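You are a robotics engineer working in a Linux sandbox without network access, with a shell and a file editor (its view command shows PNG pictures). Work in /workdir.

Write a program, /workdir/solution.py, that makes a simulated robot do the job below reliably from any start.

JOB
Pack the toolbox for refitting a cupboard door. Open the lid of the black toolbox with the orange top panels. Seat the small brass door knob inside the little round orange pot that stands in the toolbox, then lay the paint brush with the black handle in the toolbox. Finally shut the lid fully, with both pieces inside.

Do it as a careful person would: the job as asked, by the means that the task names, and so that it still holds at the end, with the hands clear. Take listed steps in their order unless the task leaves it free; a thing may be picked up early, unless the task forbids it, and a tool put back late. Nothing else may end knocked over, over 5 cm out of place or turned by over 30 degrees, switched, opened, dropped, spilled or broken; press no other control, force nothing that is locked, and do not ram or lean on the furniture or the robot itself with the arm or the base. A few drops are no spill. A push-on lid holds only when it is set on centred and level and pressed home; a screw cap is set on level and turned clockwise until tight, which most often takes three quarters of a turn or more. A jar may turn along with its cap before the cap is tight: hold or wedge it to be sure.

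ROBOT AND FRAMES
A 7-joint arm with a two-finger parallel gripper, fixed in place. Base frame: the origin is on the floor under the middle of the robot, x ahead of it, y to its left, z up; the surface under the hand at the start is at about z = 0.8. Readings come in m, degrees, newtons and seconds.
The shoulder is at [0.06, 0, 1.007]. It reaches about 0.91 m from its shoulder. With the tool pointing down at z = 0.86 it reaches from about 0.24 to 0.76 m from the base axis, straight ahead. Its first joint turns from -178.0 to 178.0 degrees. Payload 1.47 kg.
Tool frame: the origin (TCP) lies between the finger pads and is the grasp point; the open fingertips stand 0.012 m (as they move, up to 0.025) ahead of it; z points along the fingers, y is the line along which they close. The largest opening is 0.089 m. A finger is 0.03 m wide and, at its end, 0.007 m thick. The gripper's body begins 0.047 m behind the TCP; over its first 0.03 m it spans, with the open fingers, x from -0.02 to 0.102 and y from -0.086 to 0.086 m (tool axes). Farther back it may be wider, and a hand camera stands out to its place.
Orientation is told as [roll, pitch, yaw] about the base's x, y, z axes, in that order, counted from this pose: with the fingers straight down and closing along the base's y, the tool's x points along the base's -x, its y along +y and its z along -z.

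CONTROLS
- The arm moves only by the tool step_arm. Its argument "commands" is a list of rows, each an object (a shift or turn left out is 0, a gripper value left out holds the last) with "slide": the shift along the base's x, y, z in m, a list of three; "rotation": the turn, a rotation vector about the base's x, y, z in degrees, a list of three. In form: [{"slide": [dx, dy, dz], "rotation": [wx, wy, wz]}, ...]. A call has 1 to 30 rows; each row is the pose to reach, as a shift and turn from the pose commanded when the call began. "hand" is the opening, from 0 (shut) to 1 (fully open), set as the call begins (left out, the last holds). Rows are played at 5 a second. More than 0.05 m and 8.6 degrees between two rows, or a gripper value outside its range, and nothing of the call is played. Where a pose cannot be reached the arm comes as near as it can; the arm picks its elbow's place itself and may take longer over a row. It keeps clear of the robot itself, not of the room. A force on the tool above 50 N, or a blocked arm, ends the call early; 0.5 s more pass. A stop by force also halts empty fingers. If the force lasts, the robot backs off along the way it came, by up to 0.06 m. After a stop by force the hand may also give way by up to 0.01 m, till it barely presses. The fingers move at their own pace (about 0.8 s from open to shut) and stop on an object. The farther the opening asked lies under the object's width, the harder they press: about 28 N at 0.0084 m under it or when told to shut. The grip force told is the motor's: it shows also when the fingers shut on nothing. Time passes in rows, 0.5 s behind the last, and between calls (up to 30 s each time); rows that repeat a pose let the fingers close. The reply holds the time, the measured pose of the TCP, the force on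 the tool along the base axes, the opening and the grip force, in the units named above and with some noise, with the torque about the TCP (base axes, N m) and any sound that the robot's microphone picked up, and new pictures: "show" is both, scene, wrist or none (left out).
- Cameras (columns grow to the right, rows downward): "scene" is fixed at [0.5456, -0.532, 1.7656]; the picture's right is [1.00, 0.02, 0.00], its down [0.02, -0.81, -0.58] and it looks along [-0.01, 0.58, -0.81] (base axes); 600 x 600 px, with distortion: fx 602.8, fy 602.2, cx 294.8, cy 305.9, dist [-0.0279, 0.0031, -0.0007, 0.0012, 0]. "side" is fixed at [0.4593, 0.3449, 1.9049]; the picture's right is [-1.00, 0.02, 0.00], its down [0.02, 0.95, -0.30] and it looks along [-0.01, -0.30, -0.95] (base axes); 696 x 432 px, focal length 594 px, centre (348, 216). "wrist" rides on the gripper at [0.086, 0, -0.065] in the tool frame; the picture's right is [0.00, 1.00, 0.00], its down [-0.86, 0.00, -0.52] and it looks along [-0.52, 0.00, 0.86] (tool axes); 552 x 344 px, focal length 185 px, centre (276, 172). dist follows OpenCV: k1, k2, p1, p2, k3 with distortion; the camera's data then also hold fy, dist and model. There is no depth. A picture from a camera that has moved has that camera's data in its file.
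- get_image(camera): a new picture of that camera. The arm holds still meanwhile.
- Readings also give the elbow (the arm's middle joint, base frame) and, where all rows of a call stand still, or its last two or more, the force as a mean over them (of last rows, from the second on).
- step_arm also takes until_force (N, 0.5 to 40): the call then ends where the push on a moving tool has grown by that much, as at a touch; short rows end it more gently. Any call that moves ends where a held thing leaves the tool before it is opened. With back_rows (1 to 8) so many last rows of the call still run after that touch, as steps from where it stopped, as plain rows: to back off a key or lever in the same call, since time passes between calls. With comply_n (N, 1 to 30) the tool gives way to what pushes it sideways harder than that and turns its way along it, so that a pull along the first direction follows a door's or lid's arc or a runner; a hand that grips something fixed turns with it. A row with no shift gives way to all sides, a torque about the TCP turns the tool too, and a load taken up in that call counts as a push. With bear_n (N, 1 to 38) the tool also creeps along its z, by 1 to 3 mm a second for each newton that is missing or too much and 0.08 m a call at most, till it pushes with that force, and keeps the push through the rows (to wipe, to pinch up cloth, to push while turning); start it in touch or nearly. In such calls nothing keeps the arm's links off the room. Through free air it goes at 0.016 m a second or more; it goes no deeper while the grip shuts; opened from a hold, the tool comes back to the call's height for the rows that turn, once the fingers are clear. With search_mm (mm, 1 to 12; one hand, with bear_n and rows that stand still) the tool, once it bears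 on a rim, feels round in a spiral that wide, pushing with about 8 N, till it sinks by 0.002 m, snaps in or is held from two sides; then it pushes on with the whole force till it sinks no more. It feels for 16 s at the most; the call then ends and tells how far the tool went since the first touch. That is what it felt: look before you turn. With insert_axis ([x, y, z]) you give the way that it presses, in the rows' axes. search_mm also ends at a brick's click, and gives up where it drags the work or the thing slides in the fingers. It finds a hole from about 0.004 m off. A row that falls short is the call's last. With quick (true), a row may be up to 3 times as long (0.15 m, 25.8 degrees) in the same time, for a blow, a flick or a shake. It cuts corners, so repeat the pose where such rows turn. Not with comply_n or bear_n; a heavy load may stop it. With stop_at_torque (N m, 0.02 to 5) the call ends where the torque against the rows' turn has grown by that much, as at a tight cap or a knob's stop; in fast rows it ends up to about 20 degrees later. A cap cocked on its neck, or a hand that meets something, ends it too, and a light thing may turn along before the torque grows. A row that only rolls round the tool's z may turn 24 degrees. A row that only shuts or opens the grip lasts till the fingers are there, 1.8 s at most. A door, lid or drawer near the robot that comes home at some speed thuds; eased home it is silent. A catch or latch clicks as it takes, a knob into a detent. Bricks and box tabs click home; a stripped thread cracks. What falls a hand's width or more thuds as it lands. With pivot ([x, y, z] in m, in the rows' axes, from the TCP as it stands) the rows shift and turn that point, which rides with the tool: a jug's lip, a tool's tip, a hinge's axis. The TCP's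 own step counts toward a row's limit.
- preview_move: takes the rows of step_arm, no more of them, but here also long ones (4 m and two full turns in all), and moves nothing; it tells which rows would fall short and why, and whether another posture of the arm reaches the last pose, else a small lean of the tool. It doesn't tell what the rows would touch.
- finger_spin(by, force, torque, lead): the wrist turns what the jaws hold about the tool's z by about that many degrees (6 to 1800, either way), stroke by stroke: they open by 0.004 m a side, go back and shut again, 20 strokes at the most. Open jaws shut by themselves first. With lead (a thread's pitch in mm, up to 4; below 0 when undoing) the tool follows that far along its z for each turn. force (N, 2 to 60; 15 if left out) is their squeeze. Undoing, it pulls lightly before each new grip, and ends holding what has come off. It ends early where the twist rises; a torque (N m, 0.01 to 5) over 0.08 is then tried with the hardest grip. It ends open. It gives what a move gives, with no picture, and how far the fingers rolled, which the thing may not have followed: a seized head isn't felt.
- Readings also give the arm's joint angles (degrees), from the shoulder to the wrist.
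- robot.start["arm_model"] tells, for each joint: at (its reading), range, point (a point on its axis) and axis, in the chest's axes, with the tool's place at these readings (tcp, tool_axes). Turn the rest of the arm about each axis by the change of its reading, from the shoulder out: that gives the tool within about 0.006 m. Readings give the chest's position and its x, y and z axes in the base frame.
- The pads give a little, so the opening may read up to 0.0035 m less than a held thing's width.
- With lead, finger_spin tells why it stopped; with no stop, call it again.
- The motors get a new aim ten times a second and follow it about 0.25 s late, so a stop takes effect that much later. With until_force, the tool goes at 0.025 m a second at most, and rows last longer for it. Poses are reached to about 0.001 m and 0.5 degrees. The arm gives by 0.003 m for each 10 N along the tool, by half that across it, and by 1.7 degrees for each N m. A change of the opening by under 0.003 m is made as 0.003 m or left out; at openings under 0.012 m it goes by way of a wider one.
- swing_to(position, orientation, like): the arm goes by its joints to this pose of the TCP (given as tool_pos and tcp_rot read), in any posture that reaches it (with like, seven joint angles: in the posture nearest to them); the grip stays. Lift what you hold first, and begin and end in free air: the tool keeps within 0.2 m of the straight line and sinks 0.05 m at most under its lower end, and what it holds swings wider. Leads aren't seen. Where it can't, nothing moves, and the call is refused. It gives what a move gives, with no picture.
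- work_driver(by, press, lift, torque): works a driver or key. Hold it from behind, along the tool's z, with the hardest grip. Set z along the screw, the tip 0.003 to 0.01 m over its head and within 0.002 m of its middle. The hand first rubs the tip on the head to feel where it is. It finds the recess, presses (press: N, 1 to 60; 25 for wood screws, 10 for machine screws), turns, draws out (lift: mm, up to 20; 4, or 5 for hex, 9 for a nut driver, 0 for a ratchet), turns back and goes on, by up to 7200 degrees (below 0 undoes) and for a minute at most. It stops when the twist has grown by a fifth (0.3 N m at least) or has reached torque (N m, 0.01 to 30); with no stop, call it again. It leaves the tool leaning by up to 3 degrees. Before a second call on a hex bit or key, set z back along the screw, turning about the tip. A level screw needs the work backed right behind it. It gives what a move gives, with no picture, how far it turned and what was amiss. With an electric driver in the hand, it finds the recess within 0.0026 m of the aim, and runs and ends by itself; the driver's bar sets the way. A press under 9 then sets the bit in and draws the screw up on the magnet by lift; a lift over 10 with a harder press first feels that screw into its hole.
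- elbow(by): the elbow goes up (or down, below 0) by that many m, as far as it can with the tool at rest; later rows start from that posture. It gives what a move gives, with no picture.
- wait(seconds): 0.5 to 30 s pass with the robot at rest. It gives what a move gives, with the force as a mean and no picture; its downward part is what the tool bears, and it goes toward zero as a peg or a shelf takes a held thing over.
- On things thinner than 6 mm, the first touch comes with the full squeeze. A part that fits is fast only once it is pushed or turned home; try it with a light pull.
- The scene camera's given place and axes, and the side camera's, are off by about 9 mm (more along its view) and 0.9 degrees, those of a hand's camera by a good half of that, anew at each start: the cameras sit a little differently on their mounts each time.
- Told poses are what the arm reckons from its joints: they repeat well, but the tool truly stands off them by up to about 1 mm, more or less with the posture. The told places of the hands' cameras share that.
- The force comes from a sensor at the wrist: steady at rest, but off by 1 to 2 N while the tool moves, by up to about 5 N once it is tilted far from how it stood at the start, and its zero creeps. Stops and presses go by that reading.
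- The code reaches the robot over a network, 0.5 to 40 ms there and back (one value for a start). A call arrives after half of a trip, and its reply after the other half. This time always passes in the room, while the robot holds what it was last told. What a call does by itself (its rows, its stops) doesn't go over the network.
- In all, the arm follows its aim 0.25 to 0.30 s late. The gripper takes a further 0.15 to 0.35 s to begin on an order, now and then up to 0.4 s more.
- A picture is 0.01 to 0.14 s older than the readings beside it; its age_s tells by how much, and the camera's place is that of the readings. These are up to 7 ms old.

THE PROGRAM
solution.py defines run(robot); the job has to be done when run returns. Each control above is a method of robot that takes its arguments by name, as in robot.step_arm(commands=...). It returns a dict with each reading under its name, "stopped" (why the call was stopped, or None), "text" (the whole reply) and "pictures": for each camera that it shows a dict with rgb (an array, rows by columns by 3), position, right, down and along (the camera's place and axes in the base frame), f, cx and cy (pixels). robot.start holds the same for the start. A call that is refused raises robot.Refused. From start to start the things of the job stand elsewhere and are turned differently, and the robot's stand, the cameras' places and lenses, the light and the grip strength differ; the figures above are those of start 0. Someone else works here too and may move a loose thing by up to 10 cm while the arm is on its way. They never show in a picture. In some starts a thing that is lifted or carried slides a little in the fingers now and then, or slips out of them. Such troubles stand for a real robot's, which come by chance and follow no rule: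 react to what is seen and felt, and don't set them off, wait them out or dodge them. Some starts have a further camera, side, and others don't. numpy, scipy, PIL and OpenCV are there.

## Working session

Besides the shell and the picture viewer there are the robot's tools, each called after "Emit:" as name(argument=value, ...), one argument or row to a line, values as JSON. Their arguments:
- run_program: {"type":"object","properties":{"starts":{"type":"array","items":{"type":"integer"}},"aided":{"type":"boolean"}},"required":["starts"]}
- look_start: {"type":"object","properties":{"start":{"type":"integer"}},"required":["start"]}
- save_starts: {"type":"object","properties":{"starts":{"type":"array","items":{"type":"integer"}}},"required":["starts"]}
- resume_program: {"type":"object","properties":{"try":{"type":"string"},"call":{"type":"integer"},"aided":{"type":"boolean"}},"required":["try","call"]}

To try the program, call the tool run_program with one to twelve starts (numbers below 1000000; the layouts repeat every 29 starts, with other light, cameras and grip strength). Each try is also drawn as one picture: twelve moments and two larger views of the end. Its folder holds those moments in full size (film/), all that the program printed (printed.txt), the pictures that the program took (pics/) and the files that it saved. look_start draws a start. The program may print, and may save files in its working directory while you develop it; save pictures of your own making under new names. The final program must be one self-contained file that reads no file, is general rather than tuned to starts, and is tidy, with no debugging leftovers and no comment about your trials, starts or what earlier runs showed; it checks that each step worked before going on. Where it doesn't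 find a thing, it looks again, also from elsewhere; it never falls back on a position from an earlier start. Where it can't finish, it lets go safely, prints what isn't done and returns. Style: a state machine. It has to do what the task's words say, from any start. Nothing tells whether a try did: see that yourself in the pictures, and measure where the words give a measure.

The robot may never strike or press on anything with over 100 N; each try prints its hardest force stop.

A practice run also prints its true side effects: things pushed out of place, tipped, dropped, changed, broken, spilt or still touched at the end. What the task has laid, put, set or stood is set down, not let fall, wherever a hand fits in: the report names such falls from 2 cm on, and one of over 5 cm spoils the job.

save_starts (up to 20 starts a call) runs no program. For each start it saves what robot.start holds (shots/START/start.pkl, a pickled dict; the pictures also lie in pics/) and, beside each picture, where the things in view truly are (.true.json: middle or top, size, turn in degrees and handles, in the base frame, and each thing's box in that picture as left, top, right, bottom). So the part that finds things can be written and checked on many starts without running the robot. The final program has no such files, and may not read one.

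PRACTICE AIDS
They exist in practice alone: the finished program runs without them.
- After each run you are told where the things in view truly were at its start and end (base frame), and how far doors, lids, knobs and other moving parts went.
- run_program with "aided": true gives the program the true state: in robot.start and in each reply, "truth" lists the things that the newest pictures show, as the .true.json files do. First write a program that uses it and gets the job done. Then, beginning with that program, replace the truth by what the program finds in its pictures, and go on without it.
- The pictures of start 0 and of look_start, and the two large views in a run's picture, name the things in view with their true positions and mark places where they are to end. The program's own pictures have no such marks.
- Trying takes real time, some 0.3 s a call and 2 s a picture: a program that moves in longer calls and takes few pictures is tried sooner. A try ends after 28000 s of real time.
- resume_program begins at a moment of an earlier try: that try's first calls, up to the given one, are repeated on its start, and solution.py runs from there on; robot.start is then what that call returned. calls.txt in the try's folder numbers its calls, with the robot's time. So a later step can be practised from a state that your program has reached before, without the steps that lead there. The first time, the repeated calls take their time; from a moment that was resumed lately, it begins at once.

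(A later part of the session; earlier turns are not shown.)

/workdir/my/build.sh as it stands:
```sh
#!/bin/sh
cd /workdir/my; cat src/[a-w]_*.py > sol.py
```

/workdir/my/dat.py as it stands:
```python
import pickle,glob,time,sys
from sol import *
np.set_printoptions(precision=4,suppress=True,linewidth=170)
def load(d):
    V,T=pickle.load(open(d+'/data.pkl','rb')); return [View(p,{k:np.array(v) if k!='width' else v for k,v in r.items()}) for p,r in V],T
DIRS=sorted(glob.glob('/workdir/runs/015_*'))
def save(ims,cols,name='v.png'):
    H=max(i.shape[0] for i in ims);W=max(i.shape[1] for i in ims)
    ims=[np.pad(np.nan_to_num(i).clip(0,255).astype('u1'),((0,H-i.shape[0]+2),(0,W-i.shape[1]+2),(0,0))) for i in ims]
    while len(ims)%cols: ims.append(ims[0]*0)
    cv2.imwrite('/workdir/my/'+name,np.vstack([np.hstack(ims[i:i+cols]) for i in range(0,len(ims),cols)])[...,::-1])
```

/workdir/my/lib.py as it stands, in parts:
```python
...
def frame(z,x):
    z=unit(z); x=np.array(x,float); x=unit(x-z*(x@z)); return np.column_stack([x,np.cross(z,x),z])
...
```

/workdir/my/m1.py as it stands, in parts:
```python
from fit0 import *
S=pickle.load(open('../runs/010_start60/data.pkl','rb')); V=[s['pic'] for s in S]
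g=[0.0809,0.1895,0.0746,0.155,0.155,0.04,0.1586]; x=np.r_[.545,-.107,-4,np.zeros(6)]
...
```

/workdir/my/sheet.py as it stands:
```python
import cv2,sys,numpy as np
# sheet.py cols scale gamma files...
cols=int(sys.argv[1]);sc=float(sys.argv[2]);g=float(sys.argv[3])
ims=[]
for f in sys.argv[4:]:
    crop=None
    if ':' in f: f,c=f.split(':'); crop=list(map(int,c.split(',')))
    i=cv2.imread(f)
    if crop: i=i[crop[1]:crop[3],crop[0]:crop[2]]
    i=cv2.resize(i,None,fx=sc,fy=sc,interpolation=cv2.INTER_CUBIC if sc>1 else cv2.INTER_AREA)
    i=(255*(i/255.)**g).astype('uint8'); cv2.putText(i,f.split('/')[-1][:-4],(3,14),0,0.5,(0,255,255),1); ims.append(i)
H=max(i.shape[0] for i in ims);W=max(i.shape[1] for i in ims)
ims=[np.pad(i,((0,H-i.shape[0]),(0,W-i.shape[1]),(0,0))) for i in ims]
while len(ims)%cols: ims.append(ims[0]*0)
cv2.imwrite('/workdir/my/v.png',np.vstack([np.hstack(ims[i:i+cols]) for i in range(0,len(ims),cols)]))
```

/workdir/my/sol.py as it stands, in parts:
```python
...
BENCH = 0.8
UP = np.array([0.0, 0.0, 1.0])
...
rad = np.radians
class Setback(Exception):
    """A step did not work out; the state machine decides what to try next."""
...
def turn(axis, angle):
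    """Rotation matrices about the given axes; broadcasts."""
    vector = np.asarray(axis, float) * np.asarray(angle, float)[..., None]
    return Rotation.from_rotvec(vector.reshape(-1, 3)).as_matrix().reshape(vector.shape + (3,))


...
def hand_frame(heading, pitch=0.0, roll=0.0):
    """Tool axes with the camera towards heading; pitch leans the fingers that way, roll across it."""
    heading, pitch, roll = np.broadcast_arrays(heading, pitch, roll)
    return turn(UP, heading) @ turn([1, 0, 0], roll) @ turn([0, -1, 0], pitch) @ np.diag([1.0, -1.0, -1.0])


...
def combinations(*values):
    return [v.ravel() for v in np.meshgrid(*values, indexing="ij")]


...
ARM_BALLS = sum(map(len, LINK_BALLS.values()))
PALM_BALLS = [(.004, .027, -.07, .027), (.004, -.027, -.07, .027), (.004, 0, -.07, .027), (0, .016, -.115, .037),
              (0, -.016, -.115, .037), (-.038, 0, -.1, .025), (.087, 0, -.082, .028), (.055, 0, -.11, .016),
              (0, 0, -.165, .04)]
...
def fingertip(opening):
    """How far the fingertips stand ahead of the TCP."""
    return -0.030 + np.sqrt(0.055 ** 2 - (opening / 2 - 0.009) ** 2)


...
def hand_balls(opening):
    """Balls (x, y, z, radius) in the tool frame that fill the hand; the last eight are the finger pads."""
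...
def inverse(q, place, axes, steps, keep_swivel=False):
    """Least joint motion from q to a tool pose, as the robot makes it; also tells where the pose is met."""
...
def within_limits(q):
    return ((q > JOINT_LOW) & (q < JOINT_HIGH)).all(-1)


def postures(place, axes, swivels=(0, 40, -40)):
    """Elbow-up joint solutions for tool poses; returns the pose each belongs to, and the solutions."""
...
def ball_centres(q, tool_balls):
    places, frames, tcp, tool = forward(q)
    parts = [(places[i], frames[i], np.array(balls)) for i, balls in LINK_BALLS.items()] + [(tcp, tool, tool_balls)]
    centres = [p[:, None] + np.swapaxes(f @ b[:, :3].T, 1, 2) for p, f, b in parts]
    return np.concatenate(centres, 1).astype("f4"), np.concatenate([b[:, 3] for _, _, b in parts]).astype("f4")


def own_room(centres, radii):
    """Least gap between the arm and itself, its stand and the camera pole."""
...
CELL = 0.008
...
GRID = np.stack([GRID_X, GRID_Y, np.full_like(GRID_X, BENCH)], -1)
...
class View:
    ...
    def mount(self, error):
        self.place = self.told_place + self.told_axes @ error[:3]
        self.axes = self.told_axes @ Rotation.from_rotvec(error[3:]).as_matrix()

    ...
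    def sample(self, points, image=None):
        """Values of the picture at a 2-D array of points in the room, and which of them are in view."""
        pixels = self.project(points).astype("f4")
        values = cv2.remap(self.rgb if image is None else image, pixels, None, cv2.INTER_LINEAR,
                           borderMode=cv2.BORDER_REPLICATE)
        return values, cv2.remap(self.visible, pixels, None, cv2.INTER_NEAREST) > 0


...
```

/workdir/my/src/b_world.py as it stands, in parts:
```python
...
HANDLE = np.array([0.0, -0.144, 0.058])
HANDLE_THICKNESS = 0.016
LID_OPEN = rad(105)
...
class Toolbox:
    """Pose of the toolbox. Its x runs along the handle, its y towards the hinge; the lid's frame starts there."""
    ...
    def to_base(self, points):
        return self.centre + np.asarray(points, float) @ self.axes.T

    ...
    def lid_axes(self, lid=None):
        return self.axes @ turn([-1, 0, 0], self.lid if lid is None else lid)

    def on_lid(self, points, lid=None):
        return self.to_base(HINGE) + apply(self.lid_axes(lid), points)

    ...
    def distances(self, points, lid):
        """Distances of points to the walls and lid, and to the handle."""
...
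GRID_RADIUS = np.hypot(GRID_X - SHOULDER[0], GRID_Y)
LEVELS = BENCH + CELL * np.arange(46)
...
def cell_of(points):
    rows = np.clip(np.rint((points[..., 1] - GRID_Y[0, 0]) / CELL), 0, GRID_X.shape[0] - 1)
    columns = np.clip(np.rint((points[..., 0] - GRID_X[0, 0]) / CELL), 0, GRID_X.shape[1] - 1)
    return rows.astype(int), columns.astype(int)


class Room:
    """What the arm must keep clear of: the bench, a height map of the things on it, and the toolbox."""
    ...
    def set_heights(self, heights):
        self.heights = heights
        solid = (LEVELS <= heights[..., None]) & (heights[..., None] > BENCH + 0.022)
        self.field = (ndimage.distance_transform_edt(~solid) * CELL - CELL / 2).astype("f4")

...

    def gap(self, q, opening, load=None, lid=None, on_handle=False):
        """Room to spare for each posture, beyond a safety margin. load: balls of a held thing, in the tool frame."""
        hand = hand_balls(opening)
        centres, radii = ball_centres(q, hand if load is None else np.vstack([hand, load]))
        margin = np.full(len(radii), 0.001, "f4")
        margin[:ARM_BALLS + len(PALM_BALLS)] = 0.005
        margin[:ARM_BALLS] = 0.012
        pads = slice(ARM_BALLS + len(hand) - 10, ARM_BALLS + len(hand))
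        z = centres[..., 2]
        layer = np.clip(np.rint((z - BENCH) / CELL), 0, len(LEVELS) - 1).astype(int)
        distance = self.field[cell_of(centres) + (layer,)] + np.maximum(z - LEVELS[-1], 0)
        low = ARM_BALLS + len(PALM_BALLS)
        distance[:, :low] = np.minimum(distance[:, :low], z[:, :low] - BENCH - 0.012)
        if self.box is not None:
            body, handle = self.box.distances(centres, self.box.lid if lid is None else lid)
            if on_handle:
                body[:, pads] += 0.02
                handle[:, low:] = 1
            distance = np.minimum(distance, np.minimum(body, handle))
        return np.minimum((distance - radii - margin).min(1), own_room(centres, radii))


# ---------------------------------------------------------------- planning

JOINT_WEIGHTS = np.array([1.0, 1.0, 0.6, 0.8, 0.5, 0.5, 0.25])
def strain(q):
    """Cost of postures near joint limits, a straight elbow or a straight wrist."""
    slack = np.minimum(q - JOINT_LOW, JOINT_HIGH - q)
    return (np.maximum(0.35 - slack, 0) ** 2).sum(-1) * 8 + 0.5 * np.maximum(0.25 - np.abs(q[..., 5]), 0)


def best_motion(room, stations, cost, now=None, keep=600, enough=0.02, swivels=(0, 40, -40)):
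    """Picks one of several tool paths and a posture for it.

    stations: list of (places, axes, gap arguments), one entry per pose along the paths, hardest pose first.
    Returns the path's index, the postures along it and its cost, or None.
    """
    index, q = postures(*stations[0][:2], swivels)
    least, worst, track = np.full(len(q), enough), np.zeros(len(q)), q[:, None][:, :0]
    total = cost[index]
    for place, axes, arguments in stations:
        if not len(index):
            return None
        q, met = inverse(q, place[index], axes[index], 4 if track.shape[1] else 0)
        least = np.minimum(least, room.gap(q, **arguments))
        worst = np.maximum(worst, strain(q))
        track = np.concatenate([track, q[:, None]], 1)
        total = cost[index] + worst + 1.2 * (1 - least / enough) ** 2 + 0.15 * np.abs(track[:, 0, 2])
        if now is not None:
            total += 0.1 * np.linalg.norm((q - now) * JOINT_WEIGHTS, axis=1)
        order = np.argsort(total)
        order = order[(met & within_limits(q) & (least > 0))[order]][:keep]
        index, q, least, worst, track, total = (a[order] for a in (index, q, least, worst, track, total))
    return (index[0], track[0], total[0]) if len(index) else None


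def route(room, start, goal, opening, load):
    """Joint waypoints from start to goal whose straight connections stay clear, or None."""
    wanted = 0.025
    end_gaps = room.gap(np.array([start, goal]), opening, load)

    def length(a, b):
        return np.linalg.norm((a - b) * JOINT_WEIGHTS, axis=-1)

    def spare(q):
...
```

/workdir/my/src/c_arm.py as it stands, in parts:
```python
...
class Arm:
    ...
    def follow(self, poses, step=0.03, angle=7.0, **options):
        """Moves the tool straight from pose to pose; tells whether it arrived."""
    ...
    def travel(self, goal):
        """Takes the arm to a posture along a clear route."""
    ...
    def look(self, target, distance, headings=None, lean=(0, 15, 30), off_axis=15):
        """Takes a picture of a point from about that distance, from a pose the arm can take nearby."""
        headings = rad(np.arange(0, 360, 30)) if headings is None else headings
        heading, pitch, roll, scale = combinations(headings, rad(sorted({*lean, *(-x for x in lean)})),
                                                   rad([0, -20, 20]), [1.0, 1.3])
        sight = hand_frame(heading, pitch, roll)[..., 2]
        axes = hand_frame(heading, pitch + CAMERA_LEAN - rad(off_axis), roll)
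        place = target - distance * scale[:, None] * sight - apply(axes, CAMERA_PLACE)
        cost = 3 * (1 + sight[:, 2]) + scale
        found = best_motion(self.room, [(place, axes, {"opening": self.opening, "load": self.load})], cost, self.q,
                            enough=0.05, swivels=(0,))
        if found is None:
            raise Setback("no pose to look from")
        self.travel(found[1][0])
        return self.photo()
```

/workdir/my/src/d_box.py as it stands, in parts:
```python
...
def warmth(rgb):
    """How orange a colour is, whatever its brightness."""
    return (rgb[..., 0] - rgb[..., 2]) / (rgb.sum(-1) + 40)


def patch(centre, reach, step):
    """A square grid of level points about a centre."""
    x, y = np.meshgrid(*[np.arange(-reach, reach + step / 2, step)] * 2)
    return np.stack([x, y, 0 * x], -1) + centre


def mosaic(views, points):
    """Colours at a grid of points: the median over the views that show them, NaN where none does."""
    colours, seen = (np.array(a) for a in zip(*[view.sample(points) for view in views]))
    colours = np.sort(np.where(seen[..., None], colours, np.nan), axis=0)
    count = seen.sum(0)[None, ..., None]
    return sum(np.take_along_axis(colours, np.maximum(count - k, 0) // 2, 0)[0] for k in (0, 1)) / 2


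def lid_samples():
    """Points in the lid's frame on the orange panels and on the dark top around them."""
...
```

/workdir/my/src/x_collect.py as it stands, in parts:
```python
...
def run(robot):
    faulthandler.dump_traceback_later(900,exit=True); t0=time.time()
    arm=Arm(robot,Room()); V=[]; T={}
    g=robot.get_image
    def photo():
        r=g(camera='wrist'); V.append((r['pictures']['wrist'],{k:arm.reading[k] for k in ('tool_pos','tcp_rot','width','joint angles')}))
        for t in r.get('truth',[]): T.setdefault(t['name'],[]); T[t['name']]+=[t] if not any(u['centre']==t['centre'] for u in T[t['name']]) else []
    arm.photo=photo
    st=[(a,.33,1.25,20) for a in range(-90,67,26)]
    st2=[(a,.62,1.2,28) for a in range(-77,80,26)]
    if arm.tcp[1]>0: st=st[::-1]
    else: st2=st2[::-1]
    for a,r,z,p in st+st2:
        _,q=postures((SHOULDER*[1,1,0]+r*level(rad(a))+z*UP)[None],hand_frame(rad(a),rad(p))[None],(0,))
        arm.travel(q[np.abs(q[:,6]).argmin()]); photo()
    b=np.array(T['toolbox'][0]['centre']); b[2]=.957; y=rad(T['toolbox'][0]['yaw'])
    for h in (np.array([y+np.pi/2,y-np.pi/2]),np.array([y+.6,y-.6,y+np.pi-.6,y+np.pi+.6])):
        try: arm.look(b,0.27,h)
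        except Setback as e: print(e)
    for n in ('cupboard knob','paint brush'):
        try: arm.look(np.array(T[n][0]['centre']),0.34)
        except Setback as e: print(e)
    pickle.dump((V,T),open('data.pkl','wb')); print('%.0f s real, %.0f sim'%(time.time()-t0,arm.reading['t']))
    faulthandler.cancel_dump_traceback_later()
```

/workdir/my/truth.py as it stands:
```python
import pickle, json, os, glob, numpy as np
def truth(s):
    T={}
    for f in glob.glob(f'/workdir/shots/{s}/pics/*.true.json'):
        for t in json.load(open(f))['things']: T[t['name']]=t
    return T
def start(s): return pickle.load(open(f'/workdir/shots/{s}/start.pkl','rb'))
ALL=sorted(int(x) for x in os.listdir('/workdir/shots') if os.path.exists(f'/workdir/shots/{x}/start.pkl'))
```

View /workdir/my/v.png

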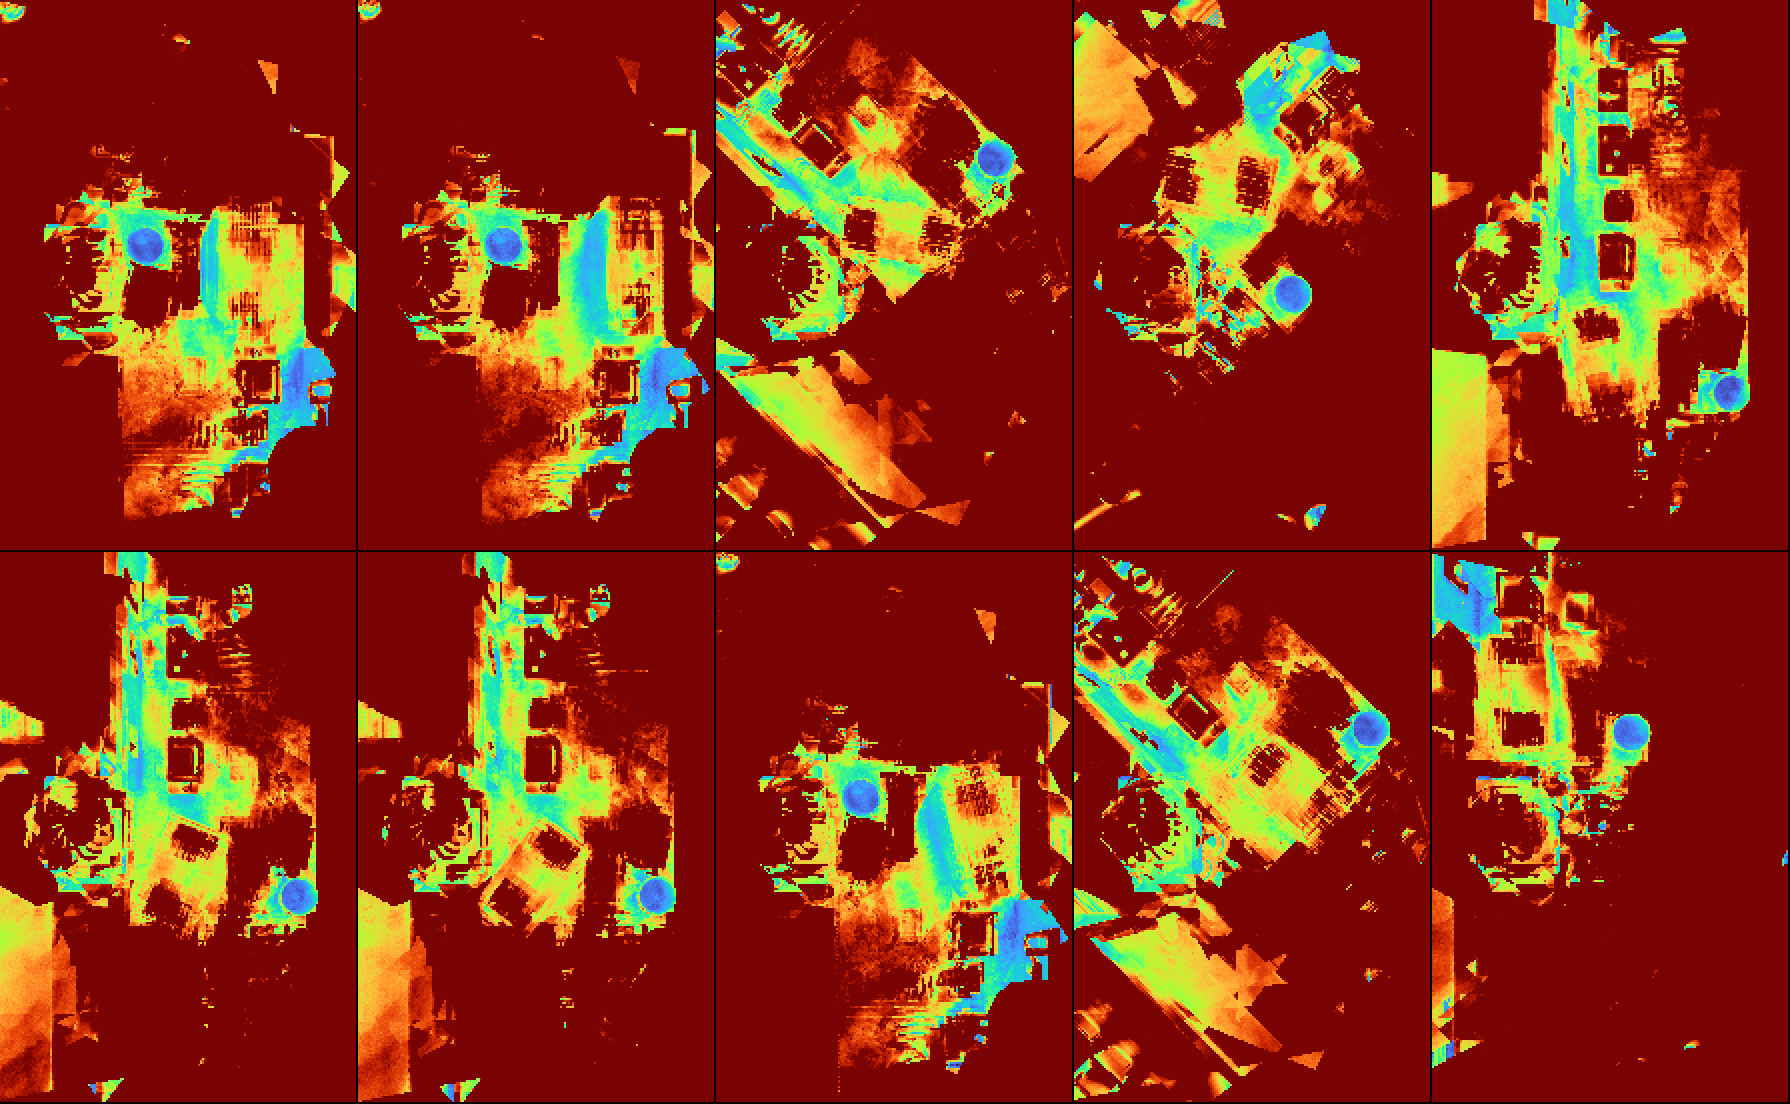

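```bash
cd /workdir/my
cat >> src/d_box.py <<'E'
E
cat > src/e_room.py <<'E'


# ---------------------------------------------------------------- mapping the things on the bench

def texture(view):
    """Fine detail of a picture at even contrast, with a fourth channel that counts it as seen."""
    red, green, blue = np.moveaxis(np.log(view.rgb + 25), -1, 0)
    channels = np.dstack([(red + green + blue) / 3, 2 * (red - blue), 2 * (green - red)])
    detail = cv2.GaussianBlur(channels, (0, 0), 0.9) - cv2.GaussianBlur(channels, (0, 0), 2.5)
    detail /= np.sqrt(cv2.GaussianBlur((detail ** 2).sum(-1), (0, 0), 3) + 0.015 ** 2)[..., None]
    return np.dstack([detail, np.ones_like(red)]) * cv2.erode(view.visible, np.ones((5, 5), "u1"))[..., None]


def agreement(views, levels):
    """Plane sweep: how well the views agree on the detail in each grid cell, at each height."""
    textures, step, colour = [texture(view) for view in views], CELL / 2, np.array([[1.0, 1, 1, 0]])
    size, scores = (2 * GRID.shape[1], 2 * GRID.shape[0]), []
    for z in levels:
        total, squares = np.zeros(size[::-1] + (4,), "f4"), np.zeros(size[::-1], "f4")
        for view, detail in zip(views, textures):
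            lens = np.array([[view.focal, 0, view.middle[0]], [0, view.focal, view.middle[1]], [0, 0, 1]])
            corner = GRID[0, 0] + [-step / 2, -step / 2, z - BENCH] - view.place
            warp = lens @ view.axes.T @ np.column_stack([[step, 0, 0], [0, step, 0], corner])
            flat = cv2.warpPerspective(detail, warp, size, flags=cv2.WARP_INVERSE_MAP | cv2.INTER_LINEAR)
            total += flat
            squares += cv2.transform(flat * flat, colour)
        pairs = cv2.GaussianBlur(total[..., 3] * (total[..., 3] - 1) + 4, (0, 0), 1.5)
        score = cv2.GaussianBlur(cv2.transform(total * total, colour) - squares, (0, 0), 1.5) / pairs
        scores.append(cv2.resize(score, None, fx=0.5, fy=0.5, interpolation=cv2.INTER_AREA))
    return np.array(scores)
E
./build.sh
cat > t6.py <<'E'
from dat import *
cal=pickle.load(open('cal.pkl','rb'))
ims=[]
for d in [DIRS[i] for i in (2,3,4,5,6,8)]:
    V,T=load(d); p,m=cal[d]
    for v in V: v.mount(m)
    lv=np.arange(0.984,1.02,0.008); S=agreement(V[:14],lv); print([round(float(np.sort(s.ravel())[-150:].mean()),2) for s in S])
    s=S[1:4].max(0)
    ims.append(cv2.resize(cv2.applyColorMap((s*600).clip(0,255).astype('u1'),cv2.COLORMAP_TURBO)[:220,:150,::-1],None,fx=2,fy=2,interpolation=cv2.INTER_NEAREST))
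    ims.append(255*(np.nan_to_num(mosaic(V[:14],cv2.resize(GRID,None,fx=2,fy=2)+0.2*UP))[:440,:300]/255)**.6)
save(ims,6)
E
python3 t6.py
```

```text
[0.28, 0.41, 0.35, 0.19, 0.14]
[0.18, 0.14, 0.14, 0.13, 0.15]
[0.27, 0.31, 0.3, 0.18, 0.16]
[0.19, 0.31, 0.22, 0.18, 0.18]
[0.22, 0.33, 0.23, 0.18, 0.16]
[0.22, 0.37, 0.37, 0.19, 0.13]
```

View /workdir/my/v.png

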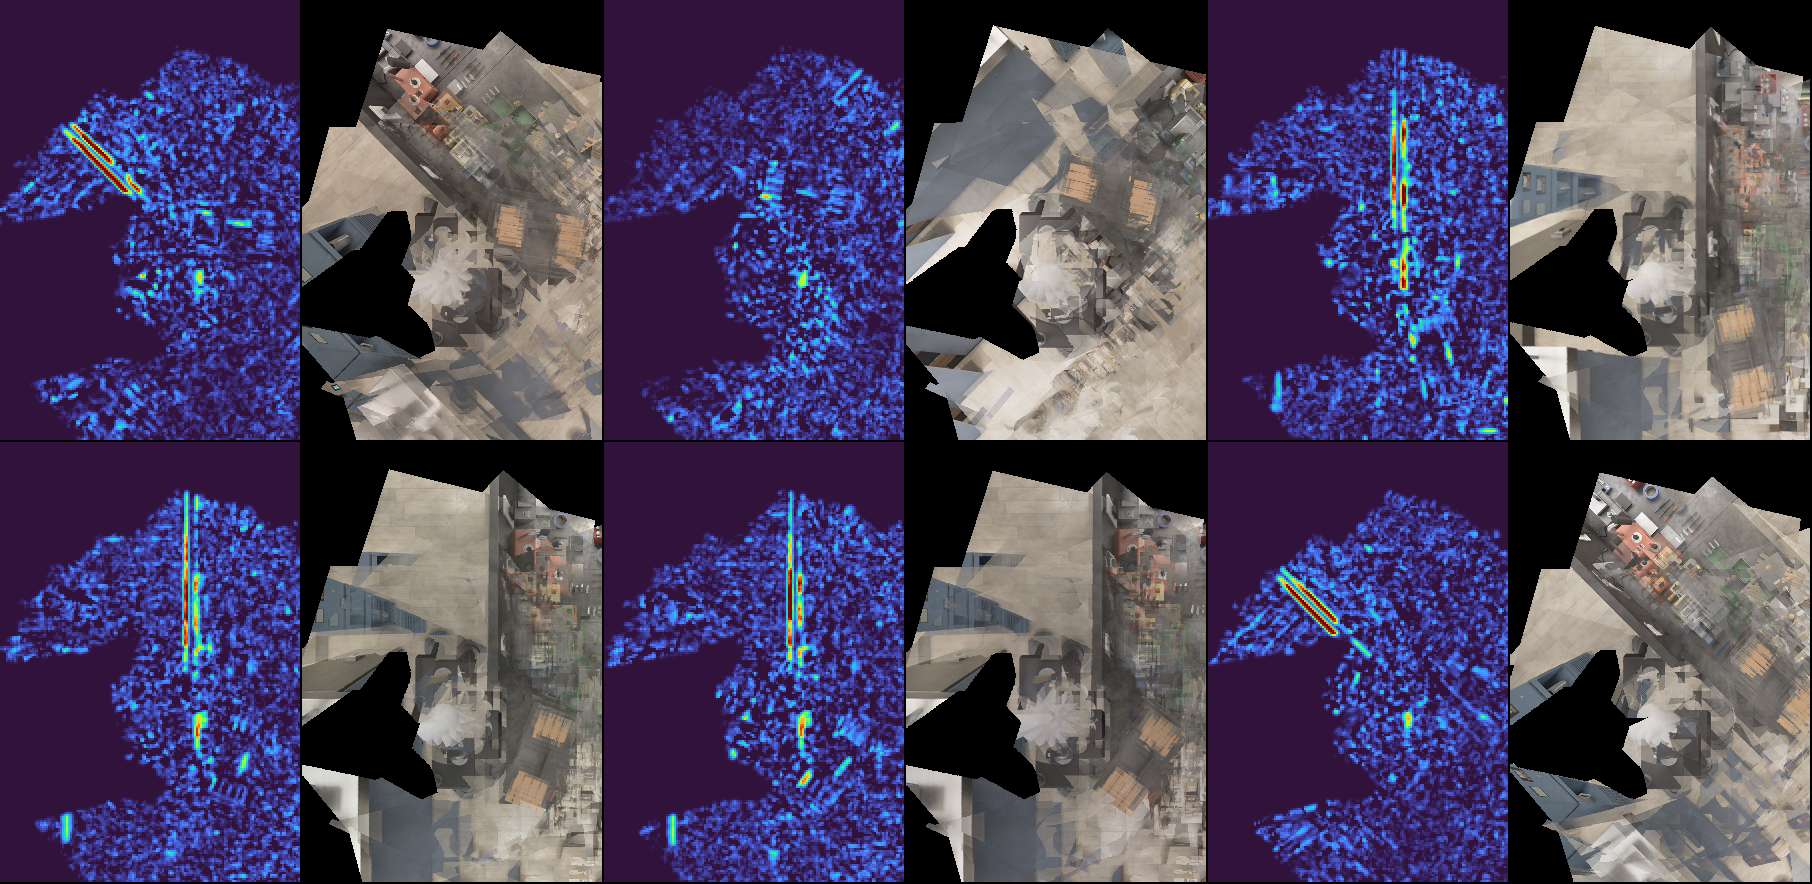

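```bash
cd /workdir/my
python3 - <<'E'
import re
s=open('src/b_world.py').read()
a=s.index('    def gap(self'); b=s.index('# ---------------------------------------------------------------- planning')
s=s[:a]+'''    def gap(self, q, opening, load=None, lid=None, close=False, on_handle=False):
        """Room to spare for each posture, beyond a safety margin.

        load: balls of a held thing in the tool frame. close: for close work, where the hand, whose place is
        known best, needs less room to spare than the arm. on_handle: the fingers may touch the handle.
        """
        hand = hand_balls(opening)
        centres, radii = ball_centres(q, hand if load is None else np.vstack([hand, load]))
        palm, fingers, pads = ARM_BALLS, ARM_BALLS + len(PALM_BALLS), ARM_BALLS + len(hand) - 8
        margin, weight = np.zeros(len(radii), "f4"), np.ones(len(radii), "f4")
        margin[:palm], margin[palm:fingers], margin[fingers:pads] = 0.01, 0.003, 0.001
        if close:
            weight[palm:], weight[fingers:], weight[pads:] = 2, 3, 6
        z = centres[..., 2]
        layer = np.clip(np.rint((z - BENCH) / CELL), 0, len(LEVELS) - 1).astype(int)
        distance = self.field[cell_of(centres) + (layer,)] + np.maximum(z - LEVELS[-1], 0)
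        low = fingers if close else len(radii)
        distance[:, :low] = np.minimum(distance[:, :low], z[:, :low] - BENCH - 0.012)
        if self.box is not None:
            body, handle = self.box.distances(centres, self.box.lid if lid is None else lid)
            if on_handle:
                handle[:, fingers:] = 1
            distance = np.minimum(distance, np.minimum(body, handle))
        return np.minimum(((distance - radii - margin) * weight).min(1), own_room(centres, radii))


'''+s[b:]
a=s.index('def best_motion'); b=s.index('def route')
s=s[:a]+'''def motions(room, stations, cost, now=None, keep=800, enough=0.02, swivels=(0, 40, -40)):
    """Tests several tool paths, and finds the best posture for each one that the arm can follow.

    stations: one (places, axes, gap arguments) for each pose along the paths, the hardest end first.
    Returns a list of (index of the path, postures along it, cost), cheapest first.
    """
    index, q = postures(*stations[0][:2], swivels)
    least, worst, track = np.full(len(q), enough), np.zeros(len(q)), q[:, None][:, :0]
    for count, (place, axes, arguments) in enumerate(stations):
        if not len(index):
            return []
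        q, met = inverse(q, place[index], axes[index], 4 if count else 0)
        least = np.minimum(least, room.gap(q, **arguments))
        worst = np.maximum(worst, strain(q))
        track = np.concatenate([track, q[:, None]], 1)
        total = cost[index] + worst + 1.2 * (1 - least / enough) ** 2 + 0.15 * np.abs(track[:, 0, 2])
        if now is not None:
            total += 0.1 * np.linalg.norm((q - now) * JOINT_WEIGHTS, axis=1)
        order = np.argsort(total)
        order = order[(met & within_limits(q) & (least > 0))[order]][:keep if count else 3 * keep]
        index, q, least, worst, track, total = (a[order] for a in (index, q, least, worst, track, total))
    return [(index[i], track[i], total[i]) for i in np.sort(np.unique(index, return_index=True)[1])]


'''+s[b:]
open('src/b_world.py','w').write(s)
s=open('src/c_arm.py').read()
s=s.replace('''        found = best_motion(self.room, [(place, axes, {"opening": self.opening, "load": self.load})], cost, self.q,
                            enough=0.05, swivels=(0,))
        if found is None:
            raise Setback("no pose to look from")
        self.travel(found[1][0])''','''        found = motions(self.room, [(place, axes, {"opening": self.opening, "load": self.load})], cost, self.q,
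                        enough=0.05, swivels=(0,))
        if not found:
            raise Setback("no pose to look from")
        self.travel(found[0][1][0])''')
open('src/c_arm.py','w').write(s)
E
cat > src/h_plan.py <<'E'


# ---------------------------------------------------------------- ways to work the lid

HANDLE_OPENING = 0.027
HANDLE_DEPTH = fingertip(HANDLE_THICKNESS) - 0.010
STAND_OFF = 0.035


def handle_pose(box, grip, lid, back=0.0):
    """Tool pose on the handle. grip: shift along the bar, side of the camera, lean along the bar, and the lean
    across it with the lid shut and open; between those the bar rolls in the fingers."""
    shift, side, along, shut, opened = grip
    axes = box.lid_axes(lid) @ turn([1, 0, 0], shut + (opened - shut) * lid / LID_OPEN) @ hand_frame(side, along)
    bar = box.on_lid(HANDLE + np.multiply.outer(shift, [1, 0, 0]), lid)
    return bar - (HANDLE_DEPTH + back) * axes[..., 2], axes


def plan_handle(room, now=None):
    """Grip and postures (from open to shut) for swinging the lid by its handle, or None."""
    grips = np.array(combinations([0, -0.025, 0.025], [0, np.pi], rad([-30, -15, 0, 15, 30, 42, 54, 64]),
                                  rad([-45, -25, 0, 25, 45]), rad([-20, 0, 20, 35, 45, 54])))
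    shift, _, along, shut, opened = grips
    cost = 6 * np.abs(shift) + 0.5 * along ** 2 + 0.3 * (shut ** 2 + opened ** 2) + 0.25 * np.abs(opened - shut)
    steps = [(105, 0), (105, STAND_OFF), (105, 0), (85, 0), (65, 0), (45, 0), (22, 0), (0, 0), (0, STAND_OFF)]
    stations = [(*handle_pose(room.box, grips, rad(lid), back),
                 {"opening": HANDLE_OPENING if lid in (0, 105) else HANDLE_THICKNESS, "lid": rad(lid), "close": True,
                  "on_handle": True}) for lid, back in steps]
    found = motions(room, stations, cost, now, swivels=(0, 35, -35, 70, -70))
    return (grips[:, found[0][0]], found[0][1][1:], found[0][2]) if found else None
E
./build.sh
cat > t7.py <<'E'
from dat import *
import truth
room=Room(); room.set_heights(np.where(GRID_RADIUS>1.4,.9,BENCH))
for s in range(29):
    T=truth.truth(s); tb=T['toolbox']; box=Toolbox(*tb['centre'][:2],rad(tb['yaw'])); room.box=box; t=time.time()
    r=plan_handle(room); o='%2d '%s
    o+='NO LID' if r is None else 'grip %s c %.1f q %s'%(np.round(r[0]*[1000,57.3,57.3,57.3,57.3]).astype(int),r[2],np.degrees(r[1][1]).astype(int))
    box.lid=LID_OPEN; pot=box.to_base([.125,-.005,.858])
    h,p,ro=combinations(rad(np.arange(0,360,15)),rad([0,10,20,30,40,50,60,-10,-20,-30]),rad([0,-12,12])); A=hand_frame(h,p,ro); P=pot-A[...,2]*(fingertip(.033)-.005)
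    f=motions(room,[(P,A,dict(opening=.04,close=True)),(P+.05*UP,A,dict(opening=.04,close=True))],2*p**2+3*ro**2)
    o+=' | pot r %.2f '%np.hypot(pot[0]-.06,pot[1])+('NO' if not f else 'pitch %.0f roll %.0f c %.1f'%(np.degrees(p[f[0][0]]),np.degrees(ro[f[0][0]]),f[0][2]))
    print(o,'%.1fs'%(time.time()-t))
E
python3 t7.py
```

```text
 0 NO LID | pot r 0.64 pitch 0 roll 0 c 0.0 0.1s
 1 grip [  0 180 -15 -25   0] c 0.3 q [-21  -2   0 151 143  79 -75] | pot r 0.75 NO 0.4s
 2 grip [0 0 0 0 0] c 0.1 q [ 59  57 -34  73 -56 118  27] | pot r 0.62 pitch 0 roll 0 c 0.0 0.3s
 3 grip [0 0 0 0 0] c 0.0 q [ 46  16   0 128 -67 122  57] | pot r 0.54 pitch 0 roll 0 c 0.0 0.5s
 4 grip [  0 180  30   0   0] c 0.1 q [-41  63   0  51 103  91 -17] | pot r 0.65 pitch 0 roll 0 c 0.0 0.2s
 5 grip [  0   0 -30 -25 -20] c 0.3 q [  35   10    0  155 -120  113   94] | pot r 0.68 NO 0.4s
 6 grip [ 0  0 30  0  0] c 0.2 q [ 20  53 -35  79 -61 107  22] | pot r 0.59 pitch 0 roll 0 c 0.0 0.3s
 7 grip [ 0  0 64  0  0] c 1.0 q [ -8  56   0  58 -85 114  11] | pot r 0.53 pitch 0 roll 0 c 0.0 0.1s
 8 NO LID | pot r 0.40 pitch 0 roll 0 c 0.0 0.1s
 9 grip [  0   0  15 -25   0] c 0.2 q [  28   22    0  118 -119   85   52] | pot r 0.86 NO 0.3s
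10 grip [0 0 0 0 0] c 0.0 q [105  17   0 127 -76 117  54] | pot r 0.60 pitch 0 roll 0 c 0.0 0.4s
11 grip [  0   0  64 -25 -20] c 1.7 q [-104   69   69  148 -149  -62  -74] | pot r 0.46 pitch 0 roll 0 c 0.0 0.4s
12 grip [  0 180 -15 -25   0] c 0.2 q [-42   0   0 151 115  92 -66] | pot r 0.66 NO 0.4s
13 grip [ 0  0 54  0  0] c 0.5 q [  9  50   0  70 -85 113  18] | pot r 0.58 pitch 0 roll 0 c 0.0 0.2s
14 grip [ 0  0 15  0  0] c 0.1 q [ 70  51 -35  83 -65 104  28] | pot r 0.67 pitch 0 roll 0 c 0.0 0.3s
15 grip [  0 180  42   0   0] c 0.4 q [-113   54   35   75   60  106  -18] | pot r 0.33 pitch 0 roll 0 c 0.0 0.3s
16 grip [ 0  0 42  0  0] c 0.4 q [  4  62 -34  61 -60 106  12] | pot r 0.58 pitch 0 roll 0 c 0.0 0.2s
17 NO LID | pot r 0.43 pitch 0 roll 0 c 0.0 0.1s
18 grip [-25 180 -30   0   0] c 0.7 q [-100  -19   35  164   59  130  -76] | pot r 0.42 pitch 0 roll 0 c 0.0 0.4s
19 grip [  0   0 -30   0   0] c 0.1 q [ 88  -3   0 153 -65 118  69] | pot r 0.53 pitch 0 roll 0 c 0.0 0.4s
20 grip [  0 180   0   0   0] c 0.0 q [-108   46    0   82   69  136  -40] | pot r 0.32 pitch 0 roll 0 c 0.0 0.4s
21 NO LID | pot r 0.67 pitch 0 roll 0 c 0.0 0.1s
22 grip [  0 180  42   0   0] c 0.4 q [-107   59   34   67   56  115  -14] | pot r 0.29 pitch -10 roll 0 c 0.1 0.2s
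23 NO LID | pot r 0.48 pitch 0 roll 0 c 0.0 0.1s
24 grip [  0 180 -15 -25   0] c 0.2 q [-19   1   0 147 134  82 -71] | pot r 0.74 NO 0.4s
25 grip [0 0 0 0 0] c 0.0 q [ 44  -3   0 155 -94 104  60] | pot r 0.63 pitch 10 roll 0 c 0.1 0.4s
26 grip [  0 180  30   0   0] c 0.2 q [-37  67   0  44 104  89 -15] | pot r 0.66 pitch 0 roll 0 c 0.0 0.2s
27 grip [ 0  0 30  0  0] c 0.2 q [-16  56 -34  73 -64 101  20] | pot r 0.65 pitch 0 roll 0 c 0.0 0.3s
28 grip [ 0  0 15  0  0] c 0.0 q [ 49  40   0  91 -84 117  36] | pot r 0.67 pitch 0 roll 0 c 0.0 0.3s
```

```bash
cd /workdir/my
cat > t8.py <<'E'
from dat import *
room=Room(); room.set_heights(np.where(GRID_RADIUS>1.4,.9,BENCH))
h,p,ro=combinations(rad(np.arange(0,360,15)),rad([0,10,20,30,-10,-20,-30]),rad([0,-12,12])); A=hand_frame(h,p,ro)
def potok(box,z):
    box.lid=LID_OPEN; pot=box.to_base([.125,-.005,z]); P=pot-A[...,2]*(fingertip(.033)-.005)
    return bool(motions(room,[(P,A,dict(opening=.04,close=True)),(P+.05*UP,A,dict(opening=.04,close=True))],2*p**2+3*ro**2,swivels=(0,35,-35,70,-70)))
fr=[-60,-45,-30,-15,0,15,30,45,60]
print('pot', fr)
for r in np.arange(.46,.81,.04):
    o=''
    for f in fr:
        box=Toolbox(.06+r,0,rad(f+90)); room.box=box; o+='%4s'%('#' if potok(box,.858) else '+' if potok(box,.885) else '.')
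    print('%.2f'%r,o)
fr=[110,120,130,140,150,160,170,180]
print('lid',fr)
for r in np.arange(.32,.72,.04):
    o=''
    for f in fr:
        room.box=Toolbox(.06+r,0,rad(f+90)); g=plan_handle(room); o+='%5s'%('.' if g is None else '%.1f'%g[2])
    print('%.2f'%r,o)
E
python3 t8.py
```

```text
pot [-60, -45, -30, -15, 0, 15, 30, 45, 60]
0.46    #   #   #   #   #   #   #   #   #
0.50    #   #   #   #   #   #   #   #   #
0.54    #   #   #   #   #   #   #   #   #
0.58    #   #   #   #   #   #   #   #   #
0.62    #   #   +   +   +   #   #   #   #
0.66    #   #   .   .   +   #   #   #   #
0.70    #   #   .   .   .   #   #   #   #
0.74    .   .   .   .   .   .   #   #   #
0.78    .   .   .   .   .   .   #   #   #
lid [110, 120, 130, 140, 150, 160, 170, 180]
0.32   0.4  0.6  0.5  0.8  0.9  1.0  1.2    .
0.36   0.3  0.5  0.8  0.8  0.8  1.1    .    .
0.40   0.4  0.5  0.7  0.9  1.1  1.7    .    .
0.44   0.3  0.6  0.7  0.9  1.4    .    .    .
0.48   0.3  0.4  0.5  1.1    .    .    .    .
0.52   0.3  0.4  0.9  2.0    .    .    .    .
0.56   0.3  0.5  1.3    .    .    .    .    .
0.60   0.5  1.0  2.4    .    .    .    .    .
0.64   0.5  1.2    .    .    .    .    .    .
0.68   0.9  2.3    .    .    .    .    .    .
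```

```bash
cd /workdir/my
cat > t9.py <<'E'
from dat import *
cal=pickle.load(open('cal.pkl','rb'))
ims=[];im2=[]
for d in DIRS:
    V,T=load(d); p,m=cal[d]
    for v in V: v.mount(m)
    box=Toolbox(*p); k=np.array(T['cupboard knob'][0]['centre']); k[2]=.825
    on,off=[np.nanmedian(mosaic(V[:14],box.on_lid(s)[None])[0],0) for s in lid_samples()]
    P=patch(k,0.09,0.001); a=mosaic(V[:14],P); b=V[16].sample(P)[0]; ims+=[a,b]
    wb=off.mean()/off
    hue=lambda c:(c[...,1]-c[...,2])/(c[...,0]-c[...,2]+1e-3)
    c=a[80:101,80:101].reshape(-1,3)
    print(d[-2:],on.round(),off.round(),'panel hue %.2f warm %.2f'%(hue(on),warmth(on)),'knob hue',np.percentile(hue(c),[10,50,90]).round(2),'warm',np.percentile(warmth(c),[10,50,90]).round(2),np.median(c,0).round())
    k=np.array(T['paint brush'][0]['centre']); P=patch(k,0.18,0.002); im2+=[mosaic(V[:14],P),V[17].sample(P)[0]]
save(ims+im2,10)
E
python3 t9.py
```

```text
29 [156. 115.  81.] [62. 57. 53.] panel hue 0.46 warm 0.19 knob hue [0.55 0.58 0.67] warm [0.19 0.24 0.25] [140. 105.  58.]
30 [143. 108.  78.] [53. 52. 51.] panel hue 0.46 warm 0.18 knob hue [0.63 0.71 0.77] warm [0.15 0.18 0.2 ] [185. 159.  98.]
32 [156. 108.  71.] [52. 46. 42.] panel hue 0.44 warm 0.23 knob hue [0.57 0.65 0.67] warm [0.16 0.18 0.23] [209. 175. 111.]
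37 [168. 120.  81.] [59. 53. 49.] panel hue 0.44 warm 0.21 knob hue [0.6  0.67 0.71] warm [0.15 0.18 0.21] [210. 179. 113.]
39 [178. 133.  89.] [70. 64. 59.] panel hue 0.49 warm 0.20 knob hue [0.55 0.6  0.67] warm [0.18 0.23 0.25] [156. 119.  67.]
40 [143. 103.  69.] [49. 47. 43.] panel hue 0.46 warm 0.21 knob hue [0.59 0.64 0.71] warm [0.17 0.21 0.24] [159. 128.  74.]
47 [129.  91.  62.] [43. 40. 38.] panel hue 0.43 warm 0.21 knob hue [0.58 0.65 0.7 ] warm [0.17 0.2  0.24] [183. 150.  92.]
50 [152. 110.  76.] [57. 52. 47.] panel hue 0.44 warm 0.20 knob hue [0.55 0.57 0.61] warm [0.21 0.24 0.25] [133.  99.  54.]
54 [171. 124.  86.] [62. 57. 53.] panel hue 0.45 warm 0.20 knob hue [0.55 0.65 0.72] warm [0.15 0.2  0.24] [204. 167.  99.]
56 [164. 120.  82.] [57. 53. 50.] panel hue 0.47 warm 0.20 knob hue [0.58 0.67 0.74] warm [0.14 0.19 0.22] [181. 152.  94.]
```

View /workdir/my/v.png

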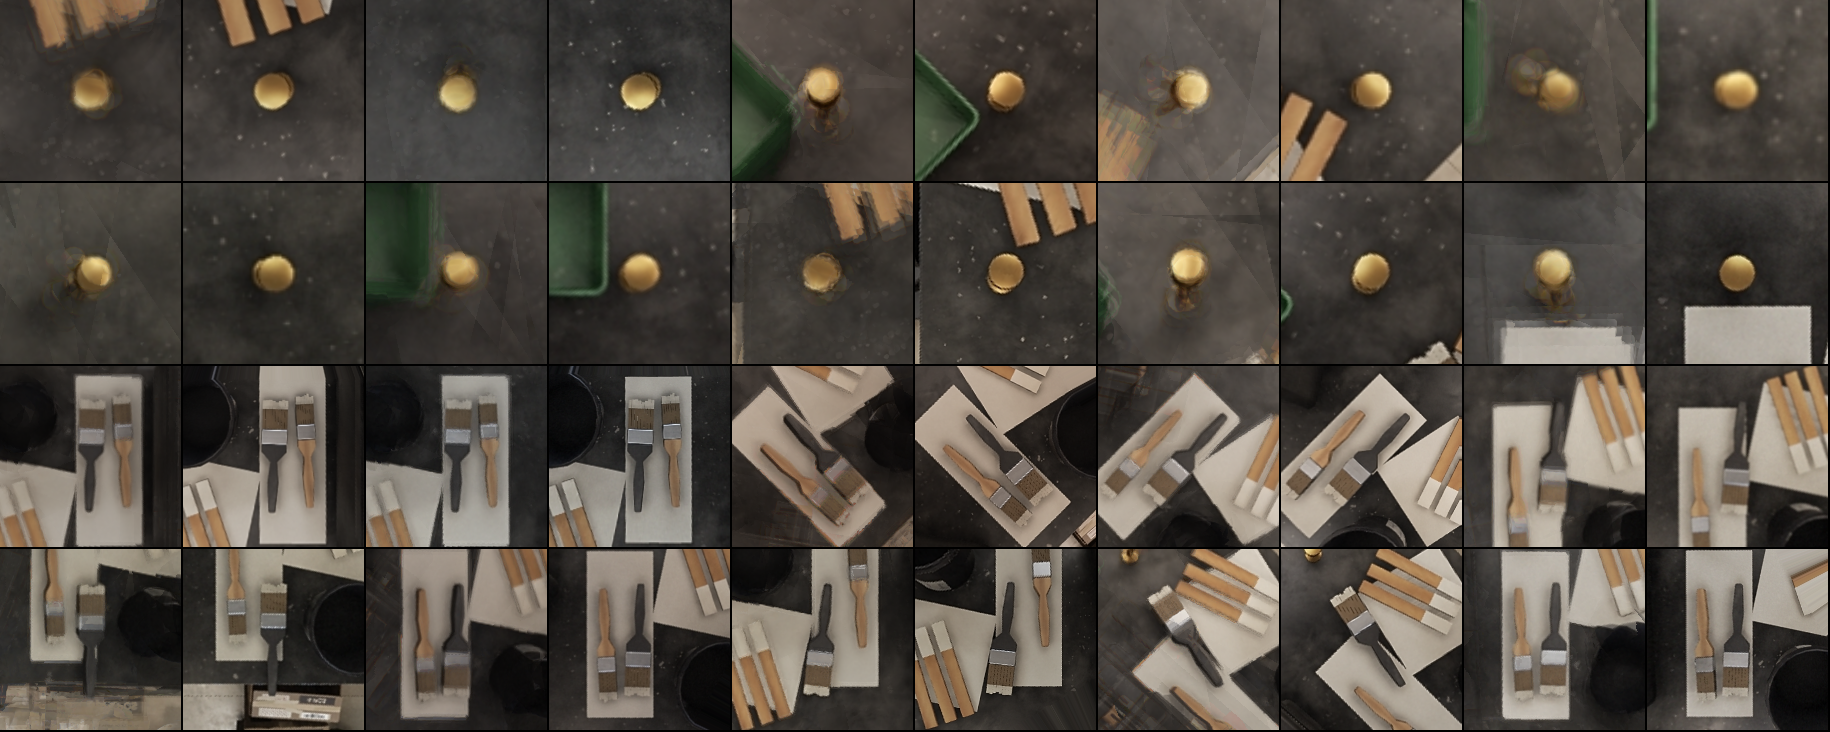

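```bash
cd /workdir/my
cat > t10.py <<'E'
from dat import *
import lib
cal=pickle.load(open('cal.pkl','rb'))
A=[]
x,y=np.meshgrid(np.arange(-.125,.125,.00025),np.arange(-.035,.035,.00025))
for d in DIRS:
    V,T=load(d); p,m=cal[d]
    for v in V: v.mount(m)
    box=Toolbox(*p); t=T['paint brush'][0]; R=turn(UP,rad(t['yaw'])); P=np.stack([x,y,0*x],-1)@R.T+[*t['centre'][:2],.812]
    off=np.nanmedian(mosaic(V[:14],box.on_lid(lid_samples()[1])[None])[0],0)
    a=V[17].sample(P)[0]/off; A.append(a); b=mosaic(V[:14],P)/off
    f=lambda a,x0,x1,h:np.median(a[(x>x0)&(x<x1)&(abs(y)<h)],0).round(2)
    print(d[-2:],*[f(a,*r) for r in ((-.08,-.03,.005),(.01,.02,.018),(.028,.05,.02),(.058,.088,.02),(.099,.106,.02))],f(b,.028,.05,.02))
im=(255*(np.median(A,0)/4.5)**.7).clip(0,255).astype('u1').copy()
for k in range(-12,13): cv2.line(im,(500+40*k,0),(500+40*k,12),(255,0,0)); cv2.putText(im,str(k),(500+40*k-6,24),0,.4,(255,0,0))
for k in range(-3,4): cv2.line(im,(0,140+40*k),(15,140+40*k),(255,0,0))
S=pickle.load(open('../runs/010_start60/data.pkl','rb'))
fs=sorted(glob.glob('../runs/010_start60/pics/*wrist.png')); print(fs)
save([im],1)
E
python3 t10.py; cp v.png v2.png; python3 sheet.py 4 0.8 0.7 $(ls ../runs/010_start60/pics/*wrist.png | tail -12)
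```

```text
29 [1.06 1.08 1.1 ] [0.89 0.9  0.93] [2.33 2.43 2.52] [1.48 1.31 1.06] [2.5  2.53 2.42] [2.26 2.35 2.43]
30 [1.05 1.05 1.07] [0.91 0.93 0.94] [2.35 2.42 2.47] [1.58 1.37 1.1 ] [2.78 2.73 2.55] [2.62 2.7  2.77]
32 [1.12 1.12 1.14] [0.99 1.   1.02] [2.49 2.57 2.66] [1.8  1.58 1.28] [3.05 3.05 2.9 ] [2.5  2.52 2.64]
37 [1.04 1.06 1.1 ] [1.09 1.11 1.15] [2.64 2.77 2.93] [1.89 1.68 1.39] [3.07 3.13 3.04] [2.79 2.94 3.11]
39 [0.94 0.96 0.97] [0.86 0.87 0.89] [1.88 1.96 2.05] [1.49 1.31 1.06] [2.46 2.54 2.48] [2.38 2.51 2.57]
40 [1.12 1.13 1.17] [1.   1.02 1.05] [2.34 2.44 2.56] [1.83 1.6  1.29] [3.09 3.07 2.9 ] [2.48 2.57 2.67]
47 [1.13 1.14 1.15] [1.04 1.06 1.09] [2.5  2.6  2.71] [1.86 1.63 1.31] [3.31 3.3  3.11] [2.69 2.8  2.92]
50 [0.83 0.86 0.89] [0.82 0.84 0.87] [2.06 2.15 2.25] [1.62 1.44 1.18] [2.85 2.95 2.88] [2.59 2.7  2.85]
54 [0.92 0.92 0.94] [0.95 0.95 0.96] [2.46 2.54 2.63] [1.81 1.57 1.27] [2.96 3.02 2.9 ] [3.43 3.62 3.8 ]
56 [1.01 1.02 1.04] [1.01 1.02 1.05] [2.81 2.94 3.08] [1.76 1.54 1.26] [2.97 3.02 2.92] [3.23 3.45 3.64]
['../runs/010_start60/pics/000_wrist.png', '../runs/010_start60/pics/006_wrist.png', '../runs/010_start60/pics/008_wrist.png', '../runs/010_start60/pics/011_wrist.png', '../runs/010_start60/pics/014_wrist.png', '../runs/010_start60/pics/022_wrist.png', '../runs/010_start60/pics/026_wrist.png', '../runs/010_start60/pics/030_wrist.png', '../runs/010_start60/pics/034_wrist.png', '../runs/010_start60/pics/037_wrist.png', '../runs/010_start60/pics/041_wrist.png', '../runs/010_start60/pics/044_wrist.png', '../runs/010_start60/pics/047_wrist.png', '../runs/010_start60/pics/050_wrist.png', '../runs/010_start60/pics/062_wrist.png', '../runs/010_start60/pics/067_wrist.png', '../runs/010_start60/pics/069_wrist.png', '../runs/010_start60/pics/073_wrist.png',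 '../runs/010_start60/pics/076_wrist.png', '../runs/010_start60/pics/078_wrist.png']
```

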